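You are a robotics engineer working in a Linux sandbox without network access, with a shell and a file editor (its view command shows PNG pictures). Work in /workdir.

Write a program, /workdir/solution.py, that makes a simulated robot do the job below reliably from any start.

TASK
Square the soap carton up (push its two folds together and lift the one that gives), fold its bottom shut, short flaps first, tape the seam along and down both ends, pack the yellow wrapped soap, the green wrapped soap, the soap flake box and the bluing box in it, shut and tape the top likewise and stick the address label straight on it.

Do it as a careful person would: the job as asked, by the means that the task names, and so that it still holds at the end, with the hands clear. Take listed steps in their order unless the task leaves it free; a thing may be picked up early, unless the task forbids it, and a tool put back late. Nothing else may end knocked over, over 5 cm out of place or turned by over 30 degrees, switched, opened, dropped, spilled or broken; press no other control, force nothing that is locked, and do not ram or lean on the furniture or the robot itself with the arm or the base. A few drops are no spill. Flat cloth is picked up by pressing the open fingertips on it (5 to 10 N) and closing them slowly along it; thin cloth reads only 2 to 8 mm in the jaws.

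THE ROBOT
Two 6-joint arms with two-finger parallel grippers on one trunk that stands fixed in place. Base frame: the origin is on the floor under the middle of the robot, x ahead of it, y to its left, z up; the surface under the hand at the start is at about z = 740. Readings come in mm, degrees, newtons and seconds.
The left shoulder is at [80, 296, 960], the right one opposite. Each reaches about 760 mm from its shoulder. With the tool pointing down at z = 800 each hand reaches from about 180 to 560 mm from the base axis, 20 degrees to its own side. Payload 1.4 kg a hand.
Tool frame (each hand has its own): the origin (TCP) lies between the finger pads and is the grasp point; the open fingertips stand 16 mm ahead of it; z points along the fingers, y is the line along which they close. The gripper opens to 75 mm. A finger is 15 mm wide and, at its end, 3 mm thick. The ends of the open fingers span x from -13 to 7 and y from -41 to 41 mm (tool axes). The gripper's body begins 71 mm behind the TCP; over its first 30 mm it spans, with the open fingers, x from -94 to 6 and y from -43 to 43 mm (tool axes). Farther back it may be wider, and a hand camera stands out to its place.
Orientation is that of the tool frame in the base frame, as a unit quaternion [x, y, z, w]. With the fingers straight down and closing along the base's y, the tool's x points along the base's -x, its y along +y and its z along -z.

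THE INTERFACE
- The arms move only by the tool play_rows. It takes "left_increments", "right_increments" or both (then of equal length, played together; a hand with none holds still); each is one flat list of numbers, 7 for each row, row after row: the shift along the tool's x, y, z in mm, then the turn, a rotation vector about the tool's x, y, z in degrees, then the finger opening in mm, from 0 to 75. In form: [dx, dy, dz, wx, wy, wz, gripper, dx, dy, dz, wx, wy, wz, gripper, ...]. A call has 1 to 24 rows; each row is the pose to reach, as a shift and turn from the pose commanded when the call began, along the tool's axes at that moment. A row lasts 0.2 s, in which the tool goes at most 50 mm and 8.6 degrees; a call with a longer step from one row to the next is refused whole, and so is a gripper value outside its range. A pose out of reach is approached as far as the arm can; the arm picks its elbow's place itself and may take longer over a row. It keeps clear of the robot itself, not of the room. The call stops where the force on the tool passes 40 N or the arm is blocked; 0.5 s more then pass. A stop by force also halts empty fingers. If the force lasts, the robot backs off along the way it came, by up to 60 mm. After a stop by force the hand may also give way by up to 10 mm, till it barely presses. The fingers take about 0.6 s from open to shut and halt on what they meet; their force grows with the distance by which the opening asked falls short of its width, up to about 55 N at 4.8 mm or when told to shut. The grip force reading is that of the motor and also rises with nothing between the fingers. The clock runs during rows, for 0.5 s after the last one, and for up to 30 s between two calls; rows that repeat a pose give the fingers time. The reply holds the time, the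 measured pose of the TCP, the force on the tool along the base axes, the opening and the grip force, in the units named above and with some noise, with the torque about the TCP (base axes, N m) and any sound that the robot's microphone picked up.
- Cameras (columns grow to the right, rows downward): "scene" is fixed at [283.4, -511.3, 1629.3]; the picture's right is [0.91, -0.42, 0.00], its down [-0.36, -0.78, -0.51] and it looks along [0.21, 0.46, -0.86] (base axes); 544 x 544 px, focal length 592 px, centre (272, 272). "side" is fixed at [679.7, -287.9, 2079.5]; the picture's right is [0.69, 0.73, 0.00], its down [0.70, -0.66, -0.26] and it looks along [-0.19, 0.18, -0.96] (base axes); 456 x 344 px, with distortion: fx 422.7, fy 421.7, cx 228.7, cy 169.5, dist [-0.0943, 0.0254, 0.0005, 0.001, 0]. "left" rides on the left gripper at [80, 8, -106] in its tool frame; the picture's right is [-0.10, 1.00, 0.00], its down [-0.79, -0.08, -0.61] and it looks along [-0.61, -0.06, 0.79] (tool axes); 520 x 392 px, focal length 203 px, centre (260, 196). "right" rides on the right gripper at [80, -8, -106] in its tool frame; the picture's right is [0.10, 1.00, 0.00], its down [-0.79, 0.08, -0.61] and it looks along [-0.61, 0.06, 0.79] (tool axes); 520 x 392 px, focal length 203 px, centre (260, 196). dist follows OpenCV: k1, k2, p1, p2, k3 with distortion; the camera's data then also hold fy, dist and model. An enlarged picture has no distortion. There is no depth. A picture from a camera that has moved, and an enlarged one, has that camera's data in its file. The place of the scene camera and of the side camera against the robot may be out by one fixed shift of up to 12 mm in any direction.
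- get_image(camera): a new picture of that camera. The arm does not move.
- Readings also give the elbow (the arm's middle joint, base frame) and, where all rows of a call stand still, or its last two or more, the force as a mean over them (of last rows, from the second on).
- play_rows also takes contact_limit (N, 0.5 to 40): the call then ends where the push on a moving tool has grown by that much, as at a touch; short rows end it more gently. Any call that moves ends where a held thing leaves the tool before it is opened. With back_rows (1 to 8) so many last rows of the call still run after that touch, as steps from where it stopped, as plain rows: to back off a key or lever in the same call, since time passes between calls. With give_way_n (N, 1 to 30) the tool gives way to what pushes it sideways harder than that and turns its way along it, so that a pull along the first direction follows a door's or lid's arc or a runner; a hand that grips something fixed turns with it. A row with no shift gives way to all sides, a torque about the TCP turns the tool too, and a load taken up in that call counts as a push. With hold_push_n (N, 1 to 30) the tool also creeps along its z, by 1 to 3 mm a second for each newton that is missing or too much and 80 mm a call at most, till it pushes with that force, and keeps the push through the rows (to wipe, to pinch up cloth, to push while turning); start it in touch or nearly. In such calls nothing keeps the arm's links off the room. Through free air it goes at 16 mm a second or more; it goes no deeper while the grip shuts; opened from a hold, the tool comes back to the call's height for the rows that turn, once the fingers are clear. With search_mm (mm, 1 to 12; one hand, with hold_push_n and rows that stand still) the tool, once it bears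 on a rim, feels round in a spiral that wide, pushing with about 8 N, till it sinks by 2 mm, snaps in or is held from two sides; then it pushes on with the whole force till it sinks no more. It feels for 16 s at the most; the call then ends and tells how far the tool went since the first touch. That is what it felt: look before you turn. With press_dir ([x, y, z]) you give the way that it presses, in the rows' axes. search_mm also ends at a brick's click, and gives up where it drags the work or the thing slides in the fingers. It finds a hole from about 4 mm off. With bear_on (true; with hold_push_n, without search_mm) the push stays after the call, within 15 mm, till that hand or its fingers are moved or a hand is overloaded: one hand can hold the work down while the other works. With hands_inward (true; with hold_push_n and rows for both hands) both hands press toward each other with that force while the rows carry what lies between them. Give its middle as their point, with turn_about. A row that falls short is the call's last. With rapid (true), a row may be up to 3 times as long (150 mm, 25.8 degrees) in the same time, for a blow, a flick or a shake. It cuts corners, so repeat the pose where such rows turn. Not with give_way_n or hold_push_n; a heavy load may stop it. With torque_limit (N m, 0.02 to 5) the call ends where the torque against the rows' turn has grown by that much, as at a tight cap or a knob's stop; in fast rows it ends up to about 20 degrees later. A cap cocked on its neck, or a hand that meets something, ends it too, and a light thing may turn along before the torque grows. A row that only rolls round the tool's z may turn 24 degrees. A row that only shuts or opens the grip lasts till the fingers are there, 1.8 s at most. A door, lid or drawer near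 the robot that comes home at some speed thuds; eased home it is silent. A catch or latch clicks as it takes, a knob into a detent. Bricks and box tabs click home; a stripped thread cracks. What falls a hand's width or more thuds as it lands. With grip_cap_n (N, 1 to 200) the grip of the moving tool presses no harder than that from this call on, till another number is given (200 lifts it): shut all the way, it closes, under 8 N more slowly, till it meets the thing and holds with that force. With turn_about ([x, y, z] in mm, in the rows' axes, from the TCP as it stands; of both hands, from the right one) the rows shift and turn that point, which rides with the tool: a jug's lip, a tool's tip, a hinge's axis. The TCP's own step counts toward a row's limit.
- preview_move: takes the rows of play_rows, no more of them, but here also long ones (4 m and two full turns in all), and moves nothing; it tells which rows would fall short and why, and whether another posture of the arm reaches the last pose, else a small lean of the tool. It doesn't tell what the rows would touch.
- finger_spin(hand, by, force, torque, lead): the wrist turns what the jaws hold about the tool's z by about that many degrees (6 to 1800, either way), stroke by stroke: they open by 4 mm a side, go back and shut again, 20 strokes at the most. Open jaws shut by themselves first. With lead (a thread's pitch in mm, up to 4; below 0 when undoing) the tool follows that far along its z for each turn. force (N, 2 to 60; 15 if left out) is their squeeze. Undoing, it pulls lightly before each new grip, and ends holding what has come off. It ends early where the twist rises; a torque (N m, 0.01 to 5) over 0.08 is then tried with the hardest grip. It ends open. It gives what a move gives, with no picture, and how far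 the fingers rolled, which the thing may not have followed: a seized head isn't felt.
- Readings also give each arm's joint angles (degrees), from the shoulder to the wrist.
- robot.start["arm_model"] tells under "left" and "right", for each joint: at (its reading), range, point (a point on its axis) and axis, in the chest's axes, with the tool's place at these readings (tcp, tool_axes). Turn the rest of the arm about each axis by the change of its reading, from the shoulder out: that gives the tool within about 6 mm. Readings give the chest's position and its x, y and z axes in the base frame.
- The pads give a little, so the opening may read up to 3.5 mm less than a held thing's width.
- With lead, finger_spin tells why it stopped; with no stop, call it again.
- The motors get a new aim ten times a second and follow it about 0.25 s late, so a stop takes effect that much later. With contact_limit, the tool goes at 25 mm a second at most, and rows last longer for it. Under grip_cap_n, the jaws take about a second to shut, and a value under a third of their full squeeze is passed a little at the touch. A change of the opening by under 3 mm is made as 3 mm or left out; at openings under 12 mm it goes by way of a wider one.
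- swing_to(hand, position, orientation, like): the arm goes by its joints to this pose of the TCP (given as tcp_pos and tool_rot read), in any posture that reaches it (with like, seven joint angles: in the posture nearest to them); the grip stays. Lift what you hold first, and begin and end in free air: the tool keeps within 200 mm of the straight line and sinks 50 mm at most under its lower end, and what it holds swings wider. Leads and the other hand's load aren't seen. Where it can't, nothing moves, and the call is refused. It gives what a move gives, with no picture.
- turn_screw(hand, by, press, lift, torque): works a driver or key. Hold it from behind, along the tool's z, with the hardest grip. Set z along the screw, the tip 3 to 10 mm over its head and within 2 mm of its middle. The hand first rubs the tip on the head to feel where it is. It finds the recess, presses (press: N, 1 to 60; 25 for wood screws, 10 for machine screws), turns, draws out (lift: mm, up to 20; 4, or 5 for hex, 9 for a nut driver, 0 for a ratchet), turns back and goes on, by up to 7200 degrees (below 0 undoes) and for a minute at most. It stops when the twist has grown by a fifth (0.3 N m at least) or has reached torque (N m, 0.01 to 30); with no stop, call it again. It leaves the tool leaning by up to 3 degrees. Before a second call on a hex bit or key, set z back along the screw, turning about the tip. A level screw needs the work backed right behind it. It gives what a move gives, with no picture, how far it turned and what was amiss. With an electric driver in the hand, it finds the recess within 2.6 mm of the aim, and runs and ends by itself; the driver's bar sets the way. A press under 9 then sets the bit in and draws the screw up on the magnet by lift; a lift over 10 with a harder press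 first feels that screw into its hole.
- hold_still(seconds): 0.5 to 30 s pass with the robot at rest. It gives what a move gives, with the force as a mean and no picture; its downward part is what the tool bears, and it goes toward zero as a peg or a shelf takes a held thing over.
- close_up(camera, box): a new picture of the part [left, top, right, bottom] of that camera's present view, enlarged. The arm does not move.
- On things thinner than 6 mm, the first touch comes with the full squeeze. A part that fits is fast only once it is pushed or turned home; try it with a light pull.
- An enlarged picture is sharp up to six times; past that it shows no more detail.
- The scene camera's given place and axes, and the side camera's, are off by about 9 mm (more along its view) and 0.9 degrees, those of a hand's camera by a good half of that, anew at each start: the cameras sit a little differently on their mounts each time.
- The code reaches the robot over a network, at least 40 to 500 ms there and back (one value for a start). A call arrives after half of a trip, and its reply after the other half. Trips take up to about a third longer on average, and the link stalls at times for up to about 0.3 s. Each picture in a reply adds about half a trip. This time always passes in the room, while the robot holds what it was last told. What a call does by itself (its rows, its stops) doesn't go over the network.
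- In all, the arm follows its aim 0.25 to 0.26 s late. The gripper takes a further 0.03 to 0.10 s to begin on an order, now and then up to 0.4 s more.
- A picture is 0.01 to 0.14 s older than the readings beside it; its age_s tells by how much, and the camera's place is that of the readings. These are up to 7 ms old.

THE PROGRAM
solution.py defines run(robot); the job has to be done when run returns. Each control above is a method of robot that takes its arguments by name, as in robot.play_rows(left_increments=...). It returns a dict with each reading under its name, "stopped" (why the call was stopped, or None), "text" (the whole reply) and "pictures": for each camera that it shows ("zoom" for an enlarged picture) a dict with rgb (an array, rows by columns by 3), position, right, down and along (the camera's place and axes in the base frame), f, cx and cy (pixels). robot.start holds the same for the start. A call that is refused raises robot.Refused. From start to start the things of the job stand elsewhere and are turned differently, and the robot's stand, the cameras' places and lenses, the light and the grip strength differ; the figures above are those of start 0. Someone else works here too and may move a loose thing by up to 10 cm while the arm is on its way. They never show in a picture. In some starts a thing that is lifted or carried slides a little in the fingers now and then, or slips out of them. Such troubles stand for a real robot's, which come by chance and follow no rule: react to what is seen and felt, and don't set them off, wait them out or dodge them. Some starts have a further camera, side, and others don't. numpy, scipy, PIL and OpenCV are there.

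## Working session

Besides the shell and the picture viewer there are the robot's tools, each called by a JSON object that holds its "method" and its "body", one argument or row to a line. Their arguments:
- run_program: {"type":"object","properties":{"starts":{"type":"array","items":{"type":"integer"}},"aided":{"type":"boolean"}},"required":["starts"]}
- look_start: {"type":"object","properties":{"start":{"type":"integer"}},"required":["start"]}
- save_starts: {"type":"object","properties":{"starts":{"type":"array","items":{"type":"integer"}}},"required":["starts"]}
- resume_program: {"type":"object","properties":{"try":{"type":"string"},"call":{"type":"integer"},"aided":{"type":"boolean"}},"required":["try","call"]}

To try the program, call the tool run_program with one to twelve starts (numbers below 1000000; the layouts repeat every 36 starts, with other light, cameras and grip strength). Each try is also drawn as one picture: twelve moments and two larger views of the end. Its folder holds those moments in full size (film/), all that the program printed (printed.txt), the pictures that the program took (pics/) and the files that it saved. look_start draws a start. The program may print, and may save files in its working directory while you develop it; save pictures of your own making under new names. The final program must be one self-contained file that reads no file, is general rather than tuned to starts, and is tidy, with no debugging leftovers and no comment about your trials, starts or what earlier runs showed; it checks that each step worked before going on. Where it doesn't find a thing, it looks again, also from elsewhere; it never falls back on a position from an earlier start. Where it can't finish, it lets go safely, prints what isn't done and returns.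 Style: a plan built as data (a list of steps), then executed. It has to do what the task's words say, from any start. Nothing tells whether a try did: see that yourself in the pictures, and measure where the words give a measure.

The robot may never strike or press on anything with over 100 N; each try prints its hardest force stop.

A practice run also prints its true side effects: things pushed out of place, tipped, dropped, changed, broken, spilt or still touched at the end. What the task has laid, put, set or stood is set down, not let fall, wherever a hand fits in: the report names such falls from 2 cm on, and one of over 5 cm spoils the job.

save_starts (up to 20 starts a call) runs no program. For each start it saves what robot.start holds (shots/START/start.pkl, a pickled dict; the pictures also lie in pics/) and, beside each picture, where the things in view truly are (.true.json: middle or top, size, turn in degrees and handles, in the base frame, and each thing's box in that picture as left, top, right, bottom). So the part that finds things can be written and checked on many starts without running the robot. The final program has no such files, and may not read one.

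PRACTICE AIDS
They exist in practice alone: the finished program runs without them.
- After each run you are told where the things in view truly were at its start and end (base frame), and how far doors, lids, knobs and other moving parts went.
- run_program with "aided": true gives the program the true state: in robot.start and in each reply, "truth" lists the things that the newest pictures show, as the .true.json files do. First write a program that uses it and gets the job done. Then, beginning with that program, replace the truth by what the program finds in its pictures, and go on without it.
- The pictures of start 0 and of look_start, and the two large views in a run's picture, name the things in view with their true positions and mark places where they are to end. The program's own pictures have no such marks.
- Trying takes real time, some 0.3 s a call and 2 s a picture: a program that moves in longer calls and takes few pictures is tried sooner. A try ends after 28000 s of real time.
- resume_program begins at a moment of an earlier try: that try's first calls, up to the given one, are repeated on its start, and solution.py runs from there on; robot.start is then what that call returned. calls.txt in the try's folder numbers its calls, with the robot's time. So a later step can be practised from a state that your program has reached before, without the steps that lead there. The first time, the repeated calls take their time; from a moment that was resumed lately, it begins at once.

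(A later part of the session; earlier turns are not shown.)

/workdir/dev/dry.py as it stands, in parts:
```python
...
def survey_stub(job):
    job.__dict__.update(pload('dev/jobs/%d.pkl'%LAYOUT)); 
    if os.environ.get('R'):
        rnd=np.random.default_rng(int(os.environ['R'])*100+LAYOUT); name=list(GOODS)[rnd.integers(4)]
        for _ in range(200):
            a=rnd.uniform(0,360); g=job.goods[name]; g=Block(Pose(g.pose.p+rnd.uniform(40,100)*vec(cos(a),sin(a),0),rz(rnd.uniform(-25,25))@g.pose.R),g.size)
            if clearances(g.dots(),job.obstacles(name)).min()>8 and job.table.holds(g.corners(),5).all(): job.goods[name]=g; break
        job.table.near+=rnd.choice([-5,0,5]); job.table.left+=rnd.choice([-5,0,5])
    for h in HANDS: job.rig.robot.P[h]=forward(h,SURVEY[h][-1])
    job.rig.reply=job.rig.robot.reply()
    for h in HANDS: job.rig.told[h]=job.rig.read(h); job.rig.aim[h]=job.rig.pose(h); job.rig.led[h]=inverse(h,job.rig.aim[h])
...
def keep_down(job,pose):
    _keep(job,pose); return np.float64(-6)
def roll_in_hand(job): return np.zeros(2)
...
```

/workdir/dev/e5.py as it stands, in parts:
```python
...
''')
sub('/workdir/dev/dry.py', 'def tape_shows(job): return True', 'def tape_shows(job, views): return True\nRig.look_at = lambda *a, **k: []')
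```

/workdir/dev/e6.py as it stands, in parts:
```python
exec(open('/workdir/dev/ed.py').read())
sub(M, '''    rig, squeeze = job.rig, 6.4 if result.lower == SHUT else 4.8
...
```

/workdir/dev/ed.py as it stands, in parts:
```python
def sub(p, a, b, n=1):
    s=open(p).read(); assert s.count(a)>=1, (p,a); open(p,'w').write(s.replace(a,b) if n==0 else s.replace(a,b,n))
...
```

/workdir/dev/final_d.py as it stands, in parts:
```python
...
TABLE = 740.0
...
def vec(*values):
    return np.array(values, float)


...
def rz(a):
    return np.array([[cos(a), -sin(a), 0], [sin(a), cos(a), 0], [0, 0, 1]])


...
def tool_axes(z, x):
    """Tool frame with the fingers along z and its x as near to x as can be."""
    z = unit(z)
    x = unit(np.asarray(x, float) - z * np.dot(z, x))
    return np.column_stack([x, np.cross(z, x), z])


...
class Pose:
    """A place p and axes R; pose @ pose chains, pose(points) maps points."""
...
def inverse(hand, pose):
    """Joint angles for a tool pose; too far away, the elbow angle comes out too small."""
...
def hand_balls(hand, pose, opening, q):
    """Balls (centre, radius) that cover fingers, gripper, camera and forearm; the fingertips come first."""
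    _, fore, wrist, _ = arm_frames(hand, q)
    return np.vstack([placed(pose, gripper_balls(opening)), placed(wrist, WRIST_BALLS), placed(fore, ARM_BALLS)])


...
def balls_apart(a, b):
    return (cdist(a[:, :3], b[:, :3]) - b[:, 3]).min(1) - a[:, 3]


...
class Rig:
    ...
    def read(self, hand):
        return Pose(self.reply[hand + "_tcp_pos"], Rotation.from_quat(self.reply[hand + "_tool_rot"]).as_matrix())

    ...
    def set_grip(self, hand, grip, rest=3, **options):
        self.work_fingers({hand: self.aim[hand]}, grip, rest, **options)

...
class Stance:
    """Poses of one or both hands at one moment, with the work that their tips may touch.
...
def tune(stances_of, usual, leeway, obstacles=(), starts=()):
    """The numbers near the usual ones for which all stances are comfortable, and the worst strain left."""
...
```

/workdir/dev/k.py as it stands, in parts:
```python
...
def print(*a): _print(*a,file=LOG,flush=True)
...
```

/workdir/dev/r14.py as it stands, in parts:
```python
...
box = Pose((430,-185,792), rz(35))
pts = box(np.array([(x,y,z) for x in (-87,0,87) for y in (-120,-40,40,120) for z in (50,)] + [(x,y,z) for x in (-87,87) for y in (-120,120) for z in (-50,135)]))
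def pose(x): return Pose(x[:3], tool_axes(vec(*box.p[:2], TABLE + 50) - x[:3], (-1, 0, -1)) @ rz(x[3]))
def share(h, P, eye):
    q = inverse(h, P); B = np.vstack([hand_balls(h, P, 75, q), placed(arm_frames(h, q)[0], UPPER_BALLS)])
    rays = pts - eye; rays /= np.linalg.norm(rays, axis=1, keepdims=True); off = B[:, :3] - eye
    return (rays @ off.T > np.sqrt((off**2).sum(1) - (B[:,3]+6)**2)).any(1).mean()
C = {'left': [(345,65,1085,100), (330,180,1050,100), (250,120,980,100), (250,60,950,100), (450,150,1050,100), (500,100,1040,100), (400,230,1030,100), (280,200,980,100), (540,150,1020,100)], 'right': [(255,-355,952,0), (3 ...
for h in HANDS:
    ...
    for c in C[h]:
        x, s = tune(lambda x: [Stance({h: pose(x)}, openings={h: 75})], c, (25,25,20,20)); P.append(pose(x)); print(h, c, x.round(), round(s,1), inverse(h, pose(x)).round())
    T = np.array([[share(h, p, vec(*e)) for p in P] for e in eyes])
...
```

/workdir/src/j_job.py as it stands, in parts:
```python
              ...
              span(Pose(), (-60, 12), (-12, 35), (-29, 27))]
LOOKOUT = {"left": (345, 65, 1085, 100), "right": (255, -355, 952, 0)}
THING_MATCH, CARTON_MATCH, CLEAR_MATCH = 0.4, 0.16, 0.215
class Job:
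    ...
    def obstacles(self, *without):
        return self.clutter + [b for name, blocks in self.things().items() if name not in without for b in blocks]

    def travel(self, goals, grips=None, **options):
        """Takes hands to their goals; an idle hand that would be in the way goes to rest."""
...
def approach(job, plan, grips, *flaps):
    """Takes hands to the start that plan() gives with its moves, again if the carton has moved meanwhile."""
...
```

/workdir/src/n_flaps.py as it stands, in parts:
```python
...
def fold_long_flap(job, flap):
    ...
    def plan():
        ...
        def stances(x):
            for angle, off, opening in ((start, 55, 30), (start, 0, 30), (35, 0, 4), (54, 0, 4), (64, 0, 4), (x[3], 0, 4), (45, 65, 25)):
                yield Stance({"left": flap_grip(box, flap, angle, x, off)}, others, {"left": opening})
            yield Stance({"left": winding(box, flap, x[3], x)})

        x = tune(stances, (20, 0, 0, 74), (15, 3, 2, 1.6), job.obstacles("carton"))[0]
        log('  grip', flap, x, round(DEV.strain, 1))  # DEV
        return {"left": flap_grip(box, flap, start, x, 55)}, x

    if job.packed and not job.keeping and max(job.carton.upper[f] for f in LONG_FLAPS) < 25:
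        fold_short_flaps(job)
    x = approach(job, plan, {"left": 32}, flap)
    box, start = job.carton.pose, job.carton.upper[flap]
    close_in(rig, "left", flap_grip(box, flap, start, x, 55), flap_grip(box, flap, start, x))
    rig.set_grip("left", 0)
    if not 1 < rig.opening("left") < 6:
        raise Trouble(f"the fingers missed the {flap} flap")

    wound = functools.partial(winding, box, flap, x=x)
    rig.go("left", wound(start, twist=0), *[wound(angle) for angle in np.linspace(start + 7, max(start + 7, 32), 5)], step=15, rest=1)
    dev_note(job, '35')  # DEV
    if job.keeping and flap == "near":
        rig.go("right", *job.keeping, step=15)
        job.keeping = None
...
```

```bash
cd /workdir; export OMP_NUM_THREADS=1 OPENBLAS_NUM_THREADS=1; sed -i 's/c, (25,25,20,20))/c, (25,25,20,20), carton_blocks(box, OPEN))/' dev/r14.py; python3 dev/r14.py
```

```text
168
left (345, 65, 1085, 100) [ 345.   65. 1085.  100.] 0.0 [ 36.  -7.  96.  55.  67. -82.]
left (330, 180, 1050, 100) [ 327.  175. 1050.   93.] 0.0 [   5.  -22.  119.   56.   40. -104.]
left (250, 120, 980, 100) [257. 114. 987.  96.] 0.2 [ 42. -50. 154.  17.  74. -67.]
left (250, 60, 950, 100) [254.  50. 961.  95.] 0.2 [ 63. -30. 154.  -3.  99. -55.]
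left (450, 150, 1050, 100) [ 434.  137. 1049.   80.] 0.1 [   9.   17.   76.   76.   39. -104.]
left (500, 100, 1040, 100) [ 459.   89. 1030.   84.] 0.3 [  16.   28.   65.   76.   42. -104.]
left (400, 230, 1030, 100) [ 389.  207. 1034.   64.] 0.2 [  -5.    7.   95.   76.   32. -104.]
left (280, 200, 980, 100) [278. 192. 980.  93.] 0.0 [  -4.  -43.  151.   38.   31. -104.]
left (540, 150, 1020, 100) [483.  33. 993.  87.] 5.1 [  22.   43.   49.   79.   43. -107.]
   (-203, 474, 2026) [25  0  0  0  0  0  0  0  0]
   (-60, 505, 1996) [30  0  0  5  0  0  0  0  0]
   (-1, 434, 1635) [60  0  0 10  0  5  0  0  5]
   (4, 526, 1627) [85 20  5 10 20 25 10  0 10]
   (37, 388, 1670) [45  0  0  5  0  0  0  0  0]
   (41, 356, 1689) [40  0  0  5  0  0  0  0  0]
   (46, 612, 1967) [50  5  5  5  5 10  0  0 10]
   (53, 399, 1668) [50  0  0  5  0  0  0  0  0]
   (64, 414, 1705) [55  0  0  5  0  0  0  0  0]
   (70, 375, 1675) [50  0  0  5  0  0  0  0  0]
   (90, 478, 1646) [85 10  5 10 10 15  0  0 20]
   (94, 782, 1871) [55 20  5 10 45 45 20  0 40]
   (111, 406, 1651) [60  5  0  5  0  5  0  0 10]
   (113, 364, 1710) [45  0  0  5  0  0  0  0  0]
   (126, 395, 1700) [50  5  0  5  0  0  0  0  5]
   (131, 673, 1961) [50  5  0  5 10 20  0  0 30]
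   (134, 421, 1681) [60  5  0  5  0  5  0  0 10]
   (143, 462, 1661) [75 10  5  5 10 15  0  0 20]
   (153, 398, 1698) [50  5  0  5  0  0  0  0  5]
   (156, 470, 1665) [70  5  0  5 10 20  0  0 20]
   (158, 475, 1680) [70  5  0  5  5 15  0  0 20]
   (160, 489, 1648) [60 10  5  5 15 25  0  0 30]
   (179, 511, 1648) [50 15  5  5 30 40  5  0 40]
   (182, 492, 1665) [60  5  0  5 10 30  0  0 30]
   (183, 489, 1665) [60  5  0  5 10 30  0  0 30]
   (201, 541, 1645) [60 15  5  5 35 45  5  0 45]
   (224, 454, 1697) [50  0  0  0  5 10  0  0 20]
   (242, 588, 1611) [50 20  5  0 70 80 20  0 75]
   (252, 512, 1680) [55  0  0  5 30 40  0  0 45]
   (261, 544, 1660) [55 15  0  5 45 50  5  0 50]
   (266, 509, 1682) [50  0  0  5 30 40  0  0 45]
   (274, 548, 1655) [60 10  0  5 50 55  5  0 55]
   (282, 520, 1702) [45  0  0  5 25 40  0  0 45]
   (293, 552, 1622) [40 10  0  5 60 75  5  0 65]
   (314, 672, 1609) [35 20  5  0 80 80 40  0 70]
   (335, 558, 1661) [35  5  0  0 50 60  5  0 60]
   (378, 834, 1853) [25 10  0  0 55 70 20  0 65]
mean [0.1 0.  0.  0.  0.1 0.1 0.  0.  0.1] n>0.3 [34  2  0  0 11 16  4  1 21]
right (255, -355, 952, 0) [ 255. -355.  952.    0.] 0.0 [-50. -12. 132.  67.  34. -69.]
right (350, -450, 1000, 0) [ 325. -373.  978.    1.] 0.9 [-37.   9. 103.  77.  42. -61.]
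   (-170, -1290, 2018) [30 45]
   (-126, -1125, 2002) [25 65]
   (-126, -1002, 1800) [40 60]
   (-108, -992, 1660) [45 60]
   (-103, -1328, 2012) [25 50]
   (-75, -1229, 1884) [30 50]
   (-60, -1212, 1938) [25 60]
   (-55, -1082, 1510) [35 40]
   (-51, -978, 1660) [40 65]
   (-36, -1023, 1723) [35 55]
   (-36, -1022, 1657) [35 65]
   (-24, -1014, 1693) [35 65]
   (-24, -736, 1321) [70 35]
   (-23, -771, 1427) [55 40]
   (-5, -661, 1434) [60 50]
   (2, -657, 1352) [75 40]
   (11, -700, 1565) [30 80]
   (22, -690, 1408) [60 45]
   (53, -789, 1447) [45 60]
   (56, -856, 1391) [45 40]
   (72, -752, 1531) [25 80]
   (93, -650, 1441) [25 85]
   (103, -843, 1367) [35 50]
   (112, -738, 1476) [25 75]
   (122, -712, 1385) [35 65]
   (125, -810, 1449) [30 65]
   (130, -810, 1414) [30 60]
   (134, -777, 1411) [30 65]
   (135, -758, 1421) [30 70]
   (153, -751, 1389) [25 70]
   (173, -797, 1324) [30 75]
mean [0.1 0.3] n>0.3 [16 91]
```

```bash
cd /workdir; export OMP_NUM_THREADS=1 OPENBLAS_NUM_THREADS=1; cat dev/ed.py; grep -n "def balls_apart" -A4 src/*.py; python3 - <<'E'
exec(open('/workdir/dev/ed.py').read())
J='/workdir/src/j_job.py'; N='/workdir/src/n_flaps.py'
sub(J,'LOOKOUT = {"left": (345, 65, 1085, 100), "right": (255, -355, 952, 0)}','LOOKOUTS = {"left": [(345, 65, 1085, 100), (322, 175, 1040, 94)], "right": [(255, -355, 952, 0)]}')
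sub(J,'''    def pose(x):
        return Pose(x[:3], tool_axes(vec(*job.carton.pose.p[:2], TABLE + 50) - x[:3], (-1, 0, -1)) @ rz(x[3]))

    job.travel({h: pose(tune(lambda x: [Stance({h: pose(x)}, openings={h: 75})], LOOKOUT[h], (25, 25, 20, 20), job.obstacles())[0])
                for h in hands}, rest=2)
''','''    middle = vec(*job.carton.pose.p[:2], TABLE + 50)
    line_of_sight = np.linspace([*middle, 50], [*job.rig.scene.pose.p, 0], 40)

    def pose(x):
        return Pose(x[:3], tool_axes(middle - x[:3], (-1, 0, -1)) @ rz(x[3]))

    def lookout(hand):
        def hiding(x):
            return max(0, -balls_apart(hand_balls(hand, pose(x), 75, inverse(hand, pose(x))), line_of_sight).min())

        usual = min(LOOKOUTS[hand], key=hiding)
        return pose(tune(lambda x: [Stance({hand: pose(x)}, openings={hand: 75})], usual, (25, 25, 20, 20), job.obstacles())[0])

    job.travel({h: lookout(h) for h in hands}, rest=2)
''')
sub(N,'((start, 55, 30), (start, 0, 30), (35, 0, 4)','((start, 55, 56), (start, 0, 56), (35, 0, 4)')
sub(N,'x = approach(job, plan, {"left": 32}, flap)','x = approach(job, plan, {"left": 58}, flap)')
sub(N,'''    rig.set_grip("left", 0)
    if not 1 <''','''    rig.set_grip("left", 0, rest=5)
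    if not 1 <''')
E
cat >> dev/r14.py <<'E'
print('choice')
middle = vec(*box.p[:2], TABLE+50)
for e in eyes:
    line = np.linspace([*middle, 50], [*e, 0], 40)
    hs = [max(0, -balls_apart(hand_balls('left', pose(vec(*x)), 75, inverse('left', pose(vec(*x)))), line).min()) for x in LOOKOUTS['left']]
    sh = [round(share('left', pose(vec(*x)), vec(*e)),2) for x in LOOKOUTS['left']]
    if max(hs) > 0 or sh[0] > 0.1: print(e, np.round(hs), sh, end=' | ')
E
python3 dev/r14.py | sed -n '/^choice/,$p' | sed 's/np.float64//g'
```

```text
def sub(p, a, b, n=1):
    s=open(p).read(); assert s.count(a)>=1, (p,a); open(p,'w').write(s.replace(a,b) if n==0 else s.replace(a,b,n))
def between(p, a, b, new):
    s=open(p).read(); i=s.index(a); j=s.index(b,i+1) if b else len(s); open(p,'w').write(s[:i]+new+s[j:])
A,B,C,D,E,F,G,H,I,J,K,L,M,N,O,P,Y=['/workdir/src/%s.py'%n for n in 'a_base b_shape c_calib d_rig e_plan f_carton g_gun h_see i_things j_job k_goods l_square m_turn n_flaps o_tape p_label y_run'.split()]
src/b_shape.py:62:def balls_apart(a, b):
src/b_shape.py-63-    return (cdist(a[:, :3], b[:, :3]) - b[:, 3]).min(1) - a[:, 3]
src/b_shape.py-64-
src/b_shape.py-65-
src/b_shape.py-66-ROBOT = [Block(Pose((45, 0, 825)), (250, 880, 66)), Block(Pose((-30, 0, 1200)), (70, 70, 700)),
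choice
(-203, 474, 2026) [0 0] [(0.25), (0.0)] | (-109, 355, 1514) [0 0] [(0.15), (0.0)] | (-60, 288, 1669) [0 0] [(0.15), (0.0)] | (-60, 505, 1996) [21.  0.] [(0.3), (0.0)] | (-1, 434, 1635) [31.  0.] [(0.6), (0.0)] | (4, 526, 1627) [38.  0.] [(0.85), (0.2)] | (37, 388, 1670) [24.  0.] [(0.45), (0.0)] | (41, 356, 1689) [20.  0.] [(0.4), (0.0)] | (46, 612, 1967) [43.  0.] [(0.5), (0.05)] | (50, 954, 1510) [ 0. 29.] [(0.1), (0.6)] | (53, 399, 1668) [25.  0.] [(0.5), (0.0)] | (64, 414, 1705) [39.  0.] [(0.55), (0.0)] | (70, 375, 1675) [35.  0.] [(0.5), (0.0)] | (90, 478, 1646) [37.  0.] [(0.85), (0.1)] | (94, 782, 1871) [28. 13.] [(0.55), (0.2)] | (111, 406, 1651) [46.  0.] [(0.6), (0.05)] | (113, 364, 1710) [30.  0.] [(0.45), (0.0)] | (126, 395, 1700) [28.  0.] [(0.5), (0.05)] | (131, 673, 1961) [33.  0.] [(0.5), (0.05)] | (134, 421, 1681) [40.  0.] [(0.6), (0.05)] | (143, 462, 1661) [46.  0.] [(0.75), (0.05)] | (153, 398, 1698) [31.  0.] [(0.5), (0.0)] | (156, 470, 1665) [41.  0.] [(0.7), (0.05)] | (158, 475, 1680) [43.  0.] [(0.7), (0.05)] | (160, 489, 1648) [36.  0.] [(0.6), (0.05)] | (164, 873, 1479) [ 0. 22.] [(0.05), (0.6)] | (179, 511, 1648) [35.  0.] [(0.5), (0.05)] | (182, 492, 1665) [30.  0.] [(0.6), (0.05)] | (183, 489, 1665) [30.  0.] [(0.6), (0.05)] | (201, 541, 1645) [32.  0.] [(0.6), (0.1)] | (224, 454, 1697) [31.  0.] [(0.5), (0.0)] | (242, 588, 1611) [23.  0.] [(0.5), (0.15)] | (252, 512, 1680) [33.  0.] [(0.55), (0.0)] | (261, 544, 1660) [20.  0.] [(0.55), (0.05)] | (266, 509, 1682) [30.  0.] [(0.5), (0.0)] | (274, 548, 1655) [16.  0.] [(0.6), (0.05)] | (282, 520, 1702) [32.  0.] [(0.45), (0.0)] | (293, 552, 1622) [6. 0.] [(0.4), (0.05)] | (314, 672, 1609) [32.  0.] [(0.35), (0.15)] | (335, 558, 1661) [8. 0.] [(0.35), (0.05)] | (378, 834, 1853) [0 0] [(0.25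), (0.05)] | (386, 503, 1672) [0 0] [(0.2), (0.0)] | (402, 573, 1478) [1. 0.] [(0.1), (0.1)] | 
```

```bash
cd /workdir; export OMP_NUM_THREADS=1 OPENBLAS_NUM_THREADS=1; python3 - <<'E'
s=open('dev/dry.py').read()
if 'EYE' not in s:
    s=s.replace("    if os.environ.get('R'):","    if os.environ.get('EYE'): job.rig.scene.pose=Pose(vec(111,406,1651))\n    if os.environ.get('R'):",1)
open('dev/dry.py','w').write(s)
E
(EYE=1 python3 dev/dry.py 19 30 > dev/dryA.out 2>&1 &) ; python3 dev/dry.py 22 8 > dev/dryB.out 2>&1; sleep 10; cat dev/dryA.out dev/dryB.out
```

```text
layout 19 sim 1107 s, 147 pics, cpu 88 y* s* y g s b 
   stick the label on: {'l~feeder': -41}
layout 22 sim 1070 s, 149 pics, cpu 87 y* y g s b 
     slide soap  [572. 104.] ('left', [0.0, 150.0]) 
   square the carton up: {'r~gun': -11} 
   stick the label on: {'l~feeder': -42}
layout 8 sim 1086 s, 147 pics, cpu 74 y* s* y g s b 
   stick the label on: {'l~feeder': -42}
```

```bash
cd /workdir; sleep 15; cat dev/dryA.out; ./mkfinal; cp solution.py dev/final_e.py; python3 -m py_compile solution.py && echo ok; diff dev/final_d.py solution.py
```

```text
layout 19 sim 1107 s, 147 pics, cpu 88 y* s* y g s b 
   stick the label on: {'l~feeder': -41}
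layout 30 sim 1048 s, 137 pics, cpu 86 y* s* g s b 
   square the carton up: {'r~gun': -2} 
   turn it upright: {'l~robot': -19} 
   fold the top's near long flap: {'strain fold_long_flap': -17, 'l~robot': -16} 
   tape the top: {'l~feeder': -3} 
   stick the label on: {'strain label_plan': -10, 'l~feeder': -37}
unused attr angle 331
2843 solution.py
09:26:42
ok
1318c1318
< LOOKOUT = {"left": (345, 65, 1085, 100), "right": (255, -355, 952, 0)}
---
> LOOKOUTS = {"left": [(345, 65, 1085, 100), (322, 175, 1040, 94)], "right": [(255, -355, 952, 0)]}
1419a1420,1422
>     middle = vec(*job.carton.pose.p[:2], TABLE + 50)
>     line_of_sight = np.linspace([*middle, 50], [*job.rig.scene.pose.p, 0], 40)
> 
1421c1424,1431
<         return Pose(x[:3], tool_axes(vec(*job.carton.pose.p[:2], TABLE + 50) - x[:3], (-1, 0, -1)) @ rz(x[3]))
---
>         return Pose(x[:3], tool_axes(middle - x[:3], (-1, 0, -1)) @ rz(x[3]))
> 
>     def lookout(hand):
>         def hiding(x):
>             return max(0, -balls_apart(hand_balls(hand, pose(x), 75, inverse(hand, pose(x))), line_of_sight).min())
> 
>         usual = min(LOOKOUTS[hand], key=hiding)
>         return pose(tune(lambda x: [Stance({hand: pose(x)}, openings={hand: 75})], usual, (25, 25, 20, 20), job.obstacles())[0])
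1423,1424c1433
<     job.travel({h: pose(tune(lambda x: [Stance({h: pose(x)}, openings={h: 75})], LOOKOUT[h], (25, 25, 20, 20), job.obstacles())[0])
<                 for h in hands}, rest=2)
---
>     job.travel({h: lookout(h) for h in hands}, rest=2)
2313c2322
<             for angle, off, opening in ((start, 55, 30), (start, 0, 30), (35, 0, 4), (54, 0, 4), (64, 0, 4), (x[3], 0, 4), (45, 65, 25)):
---
>             for angle, off, opening in ((start, 55, 56), (start, 0, 56), (35, 0, 4), (54, 0, 4), (64, 0, 4), (x[3], 0, 4), (45, 65, 25)):
2322c2331
<     x = approach(job, plan, {"left": 32}, flap)
---
>     x = approach(job, plan, {"left": 58}, flap)
2325c2334
<     rig.set_grip("left", 0)
---
>     rig.set_grip("left", 0, rest=5)
```

{"method": "run_program", "body": {
  "starts": [1066,1063,1067,1068,1069,1070,1071,1072,1073,1074,1075,1076]
}}

```text
start 1066: the program ran to its end; ended at 1373 s after 681 calls; force stops 0; side effects: none; picture: runs/089_start1066/film.png
truly, at the start (base frame, mm): soap carton middle [500.0, -115.0, 742.0], turned -90.0 degrees; wrapped soap middle [375.0, 59.0, 759.0], turned -33.0 degrees; soap carton inside top [455.0, -115.0, 828.0], turned -90.0 degrees; wrapped soap middle [369.0, 181.0, 759.0], turned -29.0 degrees; soap flake box middle [572.0, 91.0, 759.0], turned -81.0 degrees; bluing box middle [479.0, 178.0, 756.0], turned 92.0 degrees; address label middle [666.0, 145.0, 815.0], turned -91.0 degrees; soap carton left bottom flap middle [410.0, -80.0, 749.0], turned to 0.0 degrees (shut 90.0, open 0.0); soap carton front bottom flap middle [406.0, -115.0, 742.0], turned to 0.0 degrees (shut 90.0, open 0.0); soap carton left wall middle [500.0, -80.0, 749.0], turned to 2.0 degrees (shut 90.0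, open 0.0); soap carton back bottom flap middle [406.0, -285.0, 752.0], turned to 0.0 degrees (shut 90.0, open 0.0); soap carton right bottom flap middle [410.0, -320.0, 745.0], turned to -0.0 degrees (shut 90.0, open 0.0); soap carton back wall middle [500.0, -285.0, 752.0], turned to 178.0 degrees (shut 90.0, open 0.0); soap carton left top flap middle [590.0, -80.0, 749.0], turned to 0.0 degrees (shut 90.0, open 0.0); soap carton front top flap middle [594.0, -115.0, 742.0], turned to 0.0 degrees (shut 90.0, open 0.0); soap carton right wall middle [500.0, -320.0, 745.0], turned to 2.0 degrees (shut 90.0, open 0.0)
truly, at the end (base frame, mm): soap carton middle [512.0, -152.0, 792.0], turned -60.0 degrees; wrapped soap middle [471.0, -201.0, 765.0], turned 121.0 degrees; soap carton inside top [437.0, -196.0, 748.0], turned -60.0 degrees; wrapped soap middle [415.0, -232.0, 765.0], turned 121.0 degrees; soap flake box middle [474.0, -194.0, 803.0], turned -57.0 degrees; bluing box middle [415.0, -229.0, 800.0], turned 121.0 degrees; address label middle [413.0, -219.0, 845.0], turned -150.0 degrees; soap carton back wall middle [365.0, -245.0, 792.0], turned to 92.3 degrees (shut 90.0, open 0.0); soap carton back top flap middle [403.0, -223.0, 843.0], turned to 90.1 degrees (shut 90.0, open 0.0); soap carton right top flap middle [477.0, -267.0, 839.0], turned to 89.9 degrees (shut 90.0, open 0.0); soap carton back bottom flap middle [403.0, -223.0, 742.0], turned to 90.0 degrees (shut 90.0, open 0.0); soap carton right wall middle [500.0, -304.0, 792.0], turned to 87.7 degrees (shut 90.0, open 0.0); soap carton left top flap middle [400.0, -128.0, 828.0], turned to 104.8 degrees (shut 90.0, open 0.0); soap carton front top flap middle [475.0, -174.0, 843.0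], turned to 90.0 degrees (shut 90.0, open 0.0); soap carton left wall middle [378.0, -93.0, 792.0], turned to 87.7 degrees (shut 90.0, open 0.0); soap carton left bottom flap middle [401.0, -129.0, 751.0], turned to 97.2 degrees (shut 90.0, open 0.0)
truly, parts that move: soap carton left bottom flap turns from 90 (shut) to 0 (open) degrees: 0 at the start, 0 to 172 on the way, 97.2 at the end; soap carton front bottom flap turns from 90 (shut) to 0 (open) degrees: 0 at the start, -1.2 to 90.5 on the way, 90 at the end; soap carton left wall turns from 90 (shut) to 0 (open) degrees: 2 at the start, 2 to 135 on the way, 87.7 at the end; soap carton back bottom flap turns from 90 (shut) to 0 (open) degrees: 0 at the start, 0 to 90.5 on the way, 90 at the end; soap carton right bottom flap turns from 90 (shut) to 0 (open) degrees: -0 at the start, -0 to 172 on the way, 89.7 at the end; soap carton back wall turns from 90 (shut) to 0 (open) degrees: 178 at the start, 45 to 178 on the way, 92.3 at the end; soap carton left top flap turns from 90 (shut) to 0 (open) degrees: 0 at the start, 0 to 172 on the way, 104.8 at the end; soap carton front top flap turns from 90 (shut) to 0 (open) degrees: 0 at the start, -2.2 to 90.1 on the way, 90 at the end
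turn it bottom up: the carton has slipped from the fingers
tape the bottom: the carton is not to be seen as it should stand
The carton is packed, taped and labelled.

start 1063: the program ran to its end; ended at 1199 s after 656 calls; force stops 1, the hardest at 40 N; side effects: none; picture: runs/089_start1063/film.png
truly, at the start (base frame, mm): soap carton middle [538.0, -284.0, 742.0], turned -79.0 degrees; wrapped soap middle [372.0, -88.0, 759.0], turned -118.0 degrees; soap carton inside top [494.0, -292.0, 828.0], turned -79.0 degrees; wrapped soap middle [599.0, 85.0, 759.0], turned 28.0 degrees; soap flake box middle [505.0, -91.0, 759.0], turned 171.0 degrees; bluing box middle [400.0, 58.0, 756.0], turned 41.0 degrees; address label middle [681.0, -48.0, 815.0], turned -110.0 degrees; soap carton left bottom flap middle [443.0, -266.0, 749.0], turned to 0.0 degrees (shut 90.0, open 0.0); soap carton front bottom flap middle [445.0, -301.0, 742.0], turned to 0.0 degrees (shut 90.0, open 0.0); soap carton left wall middle [531.0, -250.0, 749.0], turned to 2.0 degrees (shut 90.0, open 0.0); soap carton back bottom flap middle [476.0, -468.0, 752.0], turned to 0.0 degrees (shut 90.0, open 0.0); soap carton left top flap middle [620.0, -233.0, 749.0], turned to 0.0 degrees (shut 90.0, open 0.0); soap carton back wall middle [569.0, -451.0, 752.0], turned to 178.0 degrees (shut 90.0, open 0.0); soap carton front top flap middle [630.0, -267.0, 742.0], turned to 0.0 degrees (shut 90.0, open 0.0)
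truly, at the end (base frame, mm): soap carton middle [507.0, -146.0, 792.0], turned -61.0 degrees; wrapped soap middle [470.0, -188.0, 765.0], turned 121.0 degrees; wrapped soap middle [407.0, -223.0, 765.0], turned -61.0 degrees; soap flake box middle [469.0, -186.0, 803.0], turned 118.0 degrees; bluing box middle [410.0, -224.0, 800.0], turned 122.0 degrees; address label middle [401.0, -210.0, 846.0], turned -147.0 degrees; soap carton back wall middle [358.0, -236.0, 792.0], turned to 92.1 degrees (shut 90.0, open 0.0); soap carton back top flap middle [396.0, -215.0, 843.0], turned to 90.1 degrees (shut 90.0, open 0.0); soap carton right top flap middle [470.0, -261.0, 839.0], turned to 89.8 degrees (shut 90.0, open 0.0); soap carton back bottom flap middle [396.0, -215.0, 742.0], turned to 90.0 degrees (shut 90.0, open 0.0); soap carton right wall middle [492.0, -298.0, 792.0], turned to 87.9 degrees (shut 90.0, open 0.0); soap carton left top flap middle [395.0, -121.0, 828.0], turned to 104.7 degrees (shut 90.0, open 0.0); soap carton front top flap middle [469.0, -167.0, 843.0], turned to 90.1 degrees (shut 90.0, open 0.0); soap carton left wall middle [373.0, -85.0, 792.0], turned to 87.9 degrees (shut 90.0, open 0.0); soap carton left bottom flap middle [395.0, -122.0, 751.0], turned to 97.6 degrees (shut 90.0, open 0.0); soap carton front bottom flap middle [469.0, -167.0, 742.0], turned to 90.0 degrees (shut 90.0, open 0.0)
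truly, parts that move: soap carton left bottom flap turns from 90 (shut) to 0 (open) degrees: 0 at the start, 0 to 172 on the way, 97.6 at the end; soap carton front bottom flap turns from 90 (shut) to 0 (open) degrees: 0 at the start, -1 to 90.6 on the way, 90 at the end; soap carton left wall turns from 90 (shut) to 0 (open) degrees: 2 at the start, 2 to 135 on the way, 87.9 at the end; soap carton back bottom flap turns from 90 (shut) to 0 (open) degrees: 0 at the start, 0 to 90.5 on the way, 90 at the end; soap carton left top flap turns from 90 (shut) to 0 (open) degrees: 0 at the start, 0 to 172 on the way, 104.7 at the end; soap carton back wall turns from 90 (shut) to 0 (open) degrees: 178 at the start, 45 to 178 on the way, 92.1 at the end; soap carton front top flap turns from 90 (shut) to 0 (open) degrees: 0 at the start, 0 to 90.2 on the way, 90.1 at the end; soap carton back top flap turns from 90 (shut) to 0 (open) degrees: 0 at the start, -0.1 to 90.3 on the way, 90.1 at the end
The carton is packed, taped and labelled.

start 1067: the program ran to its end; ended at 1312 s after 687 calls; force stops 0; side effects: none; picture: runs/089_start1067/film.png
truly, at the start (base frame, mm): wrapped soap middle [383.0, -46.0, 759.0], turned 17.0 degrees; soap carton inside top [391.0, -326.0, 828.0], turned -66.0 degrees; wrapped soap middle [435.0, 76.0, 759.0], turned -18.0 degrees; soap flake box middle [524.0, -40.0, 759.0], turned -93.0 degrees; bluing box middle [632.0, 101.0, 756.0], turned 37.0 degrees; address label middle [664.0, -23.0, 815.0], turned -90.0 degrees; soap carton left bottom flap middle [336.0, -313.0, 749.0], turned to 0.0 degrees (shut 90.0, open 0.0); soap carton left wall middle [417.0, -276.0, 749.0], turned to 2.0 degrees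 (shut 90.0, open 0.0); soap carton front bottom flap middle [346.0, -346.0, 742.0], turned to 0.0 degrees (shut 90.0, open 0.0); soap carton left top flap middle [499.0, -239.0, 749.0], turned to 0.0 degrees (shut 90.0, open 0.0); soap carton front top flap middle [517.0, -269.0, 742.0], turned to 0.0 degrees (shut 90.0, open 0.0); soap carton back bottom flap middle [416.0, -501.0, 752.0], turned to 0.0 degrees (shut 90.0, open 0.0); soap carton back wall middle [502.0, -462.0, 752.0], turned to 178.0 degrees (shut 90.0, open 0.0); soap carton right bottom flap middle [434.0, -531.0, 745.0], turned to -0.0 degrees (shut 90.0, open 0.0); soap carton back top flap middle [587.0, -424.0, 752.0], turned to 0.0 degrees (shut 90.0, open 0.0); soap carton right wall middle [516.0, -495.0, 745.0], turned to 2.0 degrees (shut 90.0, open 0.0)
truly, at the end (base frame, mm): soap carton middle [500.0, -134.0, 792.0], turned -52.0 degrees; wrapped soap middle [469.0, -179.0, 765.0], turned 129.0 degrees; wrapped soap middle [419.0, -224.0, 765.0], turned 127.0 degrees; soap flake box middle [472.0, -178.0, 803.0], turned 129.0 degrees; bluing box middle [415.0, -221.0, 800.0], turned 130.0 degrees; address label middle [403.0, -222.0, 845.0], turned -143.0 degrees; soap carton back wall middle [366.0, -245.0, 792.0], turned to 92.3 degrees (shut 90.0, open 0.0); soap carton back top flap middle [400.0, -219.0, 843.0], turned to 90.2 degrees (shut 90.0, open 0.0); soap carton right top flap middle [480.0, -253.0, 839.0], turned to 89.9 degrees (shut 90.0, open 0.0); soap carton back bottom flap middle [400.0, -219.0, 742.0], turned to 90.0 degrees (shut 90.0, open 0.0); soap carton left top flap middle [385.0, -125.0, 828.0], turned to 104.5 degrees (shut 90.0, open 0.0); soap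 carton right wall middle [507.0, -286.0, 792.0], turned to 87.7 degrees (shut 90.0, open 0.0); soap carton front top flap middle [465.0, -160.0, 843.0], turned to 90.2 degrees (shut 90.0, open 0.0); soap carton left wall middle [358.0, -93.0, 792.0], turned to 87.7 degrees (shut 90.0, open 0.0); soap carton left bottom flap middle [386.0, -126.0, 751.0], turned to 97.5 degrees (shut 90.0, open 0.0); soap carton front bottom flap middle [465.0, -160.0, 742.0], turned to 90.0 degrees (shut 90.0, open 0.0)
truly, parts that move: soap carton left bottom flap turns from 90 (shut) to 0 (open) degrees: 0 at the start, 0 to 172 on the way, 97.5 at the end; soap carton left wall turns from 90 (shut) to 0 (open) degrees: 2 at the start, 2 to 134.9 on the way, 87.7 at the end; soap carton front bottom flap turns from 90 (shut) to 0 (open) degrees: 0 at the start, 0 to 90.6 on the way, 90 at the end; soap carton left top flap turns from 90 (shut) to 0 (open) degrees: 0 at the start, 0 to 172 on the way, 104.5 at the end; soap carton front top flap turns from 90 (shut) to 0 (open) degrees: 0 at the start, -1.5 to 90.3 on the way, 90.2 at the end; soap carton back bottom flap turns from 90 (shut) to 0 (open) degrees: 0 at the start, -4.5 to 90.5 on the way, 90 at the end; soap carton back wall turns from 90 (shut) to 0 (open) degrees: 178 at the start, 45.1 to 178 on the way, 92.3 at the end; soap carton right bottom flap turns from 90 (shut) to 0 (open) degrees: -0 at the start, -0 to 172 on the way, 89.7 at the end
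tape the top: the tape gun has been moved
The carton is packed, taped and labelled.

start 1068: the program ran to its end; ended at 1265 s after 624 calls; force stops 0; side effects: none; picture: runs/089_start1068/film.png
truly, at the start (base frame, mm): soap carton middle [429.0, -124.0, 742.0], turned -71.0 degrees; wrapped soap middle [377.0, 58.0, 759.0], turned -18.0 degrees; soap carton inside top [387.0, -139.0, 828.0], turned -71.0 degrees; wrapped soap middle [456.0, 286.0, 759.0], turned -130.0 degrees; soap flake box middle [535.0, 134.0, 759.0], turned 178.0 degrees; bluing box middle [626.0, 258.0, 756.0], turned -101.0 degrees; address label middle [667.0, 88.0, 815.0], turned -65.0 degrees; soap carton left bottom flap middle [333.0, -121.0, 749.0], turned to 0.0 degrees (shut 90.0, open 0.0); soap carton front bottom flap middle [341.0, -156.0, 742.0], turned to 0.0 degrees (shut 90.0, open 0.0); soap carton left wall middle [418.0, -91.0, 749.0], turned to 2.0 degrees (shut 90.0, open 0.0); soap carton left top flap middle [502.0, -62.0, 749.0], turned to 0.0 degrees (shut 90.0, open 0.0); soap carton front top flap middle [518.0, -93.0, 742.0], turned to 0.0 degrees (shut 90.0, open 0.0); soap carton back bottom flap middle [397.0, -316.0, 752.0], turned to 0.0 degrees (shut 90.0, open 0.0); soap carton back wall middle [486.0, -285.0, 752.0], turned to 178.0 degrees (shut 90.0, open 0.0); soap carton right bottom flap middle [412.0, -348.0, 745.0], turned to -0.0 degrees (shut 90.0, open 0.0); soap carton right wall middle [497.0, -318.0, 745.0], turned to 2.0 degrees (shut 90.0, open 0.0)
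truly, at the end (base frame, mm): soap carton middle [500.0, -121.0, 792.0], turned -54.0 degrees; wrapped soap middle [465.0, -165.0, 765.0], turned -56.0 degrees; soap carton inside top [430.0, -172.0, 748.0], turned -54.0 degrees; wrapped soap middle [409.0, -205.0, 765.0], turned -55.0 degrees; soap flake box middle [468.0, -165.0, 803.0], turned -55.0 degrees; bluing box middle [409.0, -203.0, 800.0], turned 126.0 degrees; address label middle [395.0, -196.0, 845.0], turned -144.0 degrees; soap carton back wall middle [360.0, -222.0, 792.0], turned to 90.0 degrees (shut 90.0, open 0.0); soap carton back top flap middle [395.0, -197.0, 843.0], turned to 90.2 degrees (shut 90.0, open 0.0); soap carton right top flap middle [476.0, -235.0, 839.0], turned to 89.9 degrees (shut 90.0, open 0.0); soap carton back bottom flap middle [395.0, -197.0, 742.0], turned to 90.0 degrees (shut 90.0, open 0.0); soap carton left top flap middle [383.0, -107.0, 828.0], turned to 104.9 degrees (shut 90.0, open 0.0); soap carton right wall middle [501.0, -270.0, 792.0], turned to 90.0 degrees (shut 90.0, open 0.0); soap carton front top flap middle [465.0, -146.0, 843.0], turned to 90.2 degrees (shut 90.0, open 0.0); soap carton left wall middle [358.0, -73.0, 792.0], turned to 90.0 degrees (shut 90.0, open 0.0); soap carton left bottom flap middle [384.0, -108.0, 752.0], turned to 98.0 degrees (shut 90.0, open 0.0)
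truly, parts that move: soap carton left bottom flap turns from 90 (shut) to 0 (open) degrees: 0 at the start, 0 to 172 on the way, 98 at the end; soap carton front bottom flap turns from 90 (shut) to 0 (open) degrees: 0 at the start, -0.3 to 91 on the way, 90 at the end; soap carton left wall turns from 90 (shut) to 0 (open) degrees: 2 at the start, 2 to 135 on the way, 90 at the end; soap carton left top flap turns from 90 (shut) to 0 (open) degrees: 0 at the start, 0 to 172 on the way, 104.9 at the end; soap carton front top flap turns from 90 (shut) to 0 (open) degrees: 0 at the start, -0.3 to 90.3 on the way, 90.2 at the end; soap carton back bottom flap turns from 90 (shut) to 0 (open) degrees: 0 at the start, -1 to 91 on the way, 90 at the end; soap carton back wall turns from 90 (shut) to 0 (open) degrees: 178 at the start, 45 to 178 on the way, 90 at the end; soap carton right bottom flap turns from 90 (shut) to 0 (open) degrees: -0 at the start, -0 to 172 on the way, 89.7 at the end
The carton is packed, taped and labelled.

start 1069: the program ran to its end; ended at 1130 s after 650 calls; force stops 0; side effects: none; picture: runs/089_start1069/film.png
truly, at the start (base frame, mm): soap carton middle [473.0, -199.0, 742.0], turned -78.0 degrees; wrapped soap middle [420.0, 21.0, 759.0], turned -176.0 degrees; soap carton inside top [429.0, -208.0, 828.0], turned -78.0 degrees; wrapped soap middle [438.0, 186.0, 759.0], turned -104.0 degrees; soap flake box middle [554.0, 53.0, 759.0], turned -1.0 degrees; bluing box middle [579.0, 229.0, 756.0], turned -71.0 degrees; address label middle [700.0, 101.0, 815.0], turned -97.0 degrees; soap carton left bottom flap middle [377.0, -183.0, 749.0], turned to 0.0 degrees (shut 90.0, open 0.0); soap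 carton front bottom flap middle [381.0, -218.0, 742.0], turned to 0.0 degrees (shut 90.0, open 0.0); soap carton left wall middle [465.0, -165.0, 749.0], turned to 2.0 degrees (shut 90.0, open 0.0); soap carton back bottom flap middle [416.0, -385.0, 752.0], turned to 0.0 degrees (shut 90.0, open 0.0); soap carton left top flap middle [554.0, -146.0, 749.0], turned to 0.0 degrees (shut 90.0, open 0.0); soap carton front top flap middle [565.0, -180.0, 742.0], turned to 0.0 degrees (shut 90.0, open 0.0); soap carton right bottom flap middle [427.0, -418.0, 745.0], turned to -0.0 degrees (shut 90.0, open 0.0); soap carton back wall middle [508.0, -365.0, 752.0], turned to 178.0 degrees (shut 90.0, open 0.0); soap carton right wall middle [515.0, -400.0, 745.0], turned to 2.0 degrees (shut 90.0, open 0.0)
truly, at the end (base frame, mm): soap carton middle [509.0, -165.0, 792.0], turned -55.0 degrees; wrapped soap middle [472.0, -209.0, 765.0], turned -55.0 degrees; soap carton inside top [438.0, -215.0, 748.0], turned -55.0 degrees; wrapped soap middle [417.0, -246.0, 765.0], turned 124.0 degrees; soap flake box middle [474.0, -209.0, 803.0], turned 124.0 degrees; bluing box middle [415.0, -247.0, 800.0], turned 124.0 degrees; address label middle [402.0, -242.0, 845.0], turned -145.0 degrees; soap carton back wall middle [367.0, -266.0, 792.0], turned to 90.2 degrees (shut 90.0, open 0.0); soap carton back top flap middle [402.0, -241.0, 843.0], turned to 90.1 degrees (shut 90.0, open 0.0); soap carton right top flap middle [483.0, -280.0, 839.0], turned to 89.8 degrees (shut 90.0, open 0.0); soap carton left top flap middle [391.0, -150.0, 828.0], turned to 104.7 degrees (shut 90.0, open 0.0); soap carton back bottom flap middle [402.0, -241.0, 742.0], turned to 90.0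 degrees (shut 90.0, open 0.0); soap carton front top flap middle [473.0, -190.0, 843.0], turned to 89.9 degrees (shut 90.0, open 0.0); soap carton right wall middle [508.0, -315.0, 792.0], turned to 89.8 degrees (shut 90.0, open 0.0); soap carton left wall middle [367.0, -116.0, 792.0], turned to 89.8 degrees (shut 90.0, open 0.0); soap carton left bottom flap middle [392.0, -151.0, 751.0], turned to 97.4 degrees (shut 90.0, open 0.0)
truly, parts that move: soap carton left bottom flap turns from 90 (shut) to 0 (open) degrees: 0 at the start, 0 to 172 on the way, 97.4 at the end; soap carton front bottom flap turns from 90 (shut) to 0 (open) degrees: 0 at the start, -0.5 to 91 on the way, 90 at the end; soap carton left wall turns from 90 (shut) to 0 (open) degrees: 2 at the start, 2 to 135 on the way, 89.8 at the end; soap carton back bottom flap turns from 90 (shut) to 0 (open) degrees: 0 at the start, -0.4 to 90.9 on the way, 90 at the end; soap carton left top flap turns from 90 (shut) to 0 (open) degrees: 0 at the start, 0 to 172 on the way, 104.7 at the end; soap carton front top flap turns from 90 (shut) to 0 (open) degrees: 0 at the start, -1.7 to 89.9 on the way, 89.9 at the end; soap carton right bottom flap turns from 90 (shut) to 0 (open) degrees: -0 at the start, -0 to 172 on the way, 89.7 at the end; soap carton back wall turns from 90 (shut) to 0 (open) degrees: 178 at the start, 45 to 178 on the way, 90.2 at the end
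pack the green wrapped soap: the fingers missed the green wrapped soap
The carton is packed, taped and labelled.

start 1070: the program ran to its end; ended at 648 s after 189 calls; force stops 0; side effects: none; picture: runs/089_start1070/film.png
truly, at the start (base frame, mm): soap carton middle [495.0, -249.0, 742.0], turned -81.0 degrees; wrapped soap middle [470.0, 101.0, 759.0], turned 2.0 degrees; soap carton inside top [451.0, -256.0, 828.0], turned -81.0 degrees; wrapped soap middle [370.0, 197.0, 759.0], turned -160.0 degrees; soap flake box middle [506.0, -19.0, 759.0], turned 155.0 degrees; bluing box middle [337.0, 44.0, 756.0], turned 61.0 degrees; address label middle [576.0, 106.0, 815.0], turned -80.0 degrees; soap carton left bottom flap middle [401.0, -228.0, 749.0], turned to 0.0 degrees (shut 90.0, open 0.0); soap carton front bottom flap middle [402.0, -263.0, 742.0], turned to 0.0 degrees (shut 90.0, open 0.0); soap carton left wall middle [489.0, -214.0, 749.0], turned to 2.0 degrees (shut 90.0, open 0.0); soap carton left top flap middle [578.0, -200.0, 749.0], turned to 0.0 degrees (shut 90.0, open 0.0); soap carton back bottom flap middle [429.0, -431.0, 752.0], turned to 0.0 degrees (shut 90.0, open 0.0); soap carton front top flap middle [588.0, -234.0, 742.0], turned to 0.0 degrees (shut 90.0, open 0.0); label feeder middle [601.0, 111.0, 777.0], turned -80.0 degrees; soap carton back wall middle [522.0, -416.0, 752.0], turned to 178.0 degrees (shut 90.0, open 0.0); soap carton right bottom flap middle [438.0, -465.0, 745.0], turned to -0.0 degrees (shut 90.0, open 0.0)
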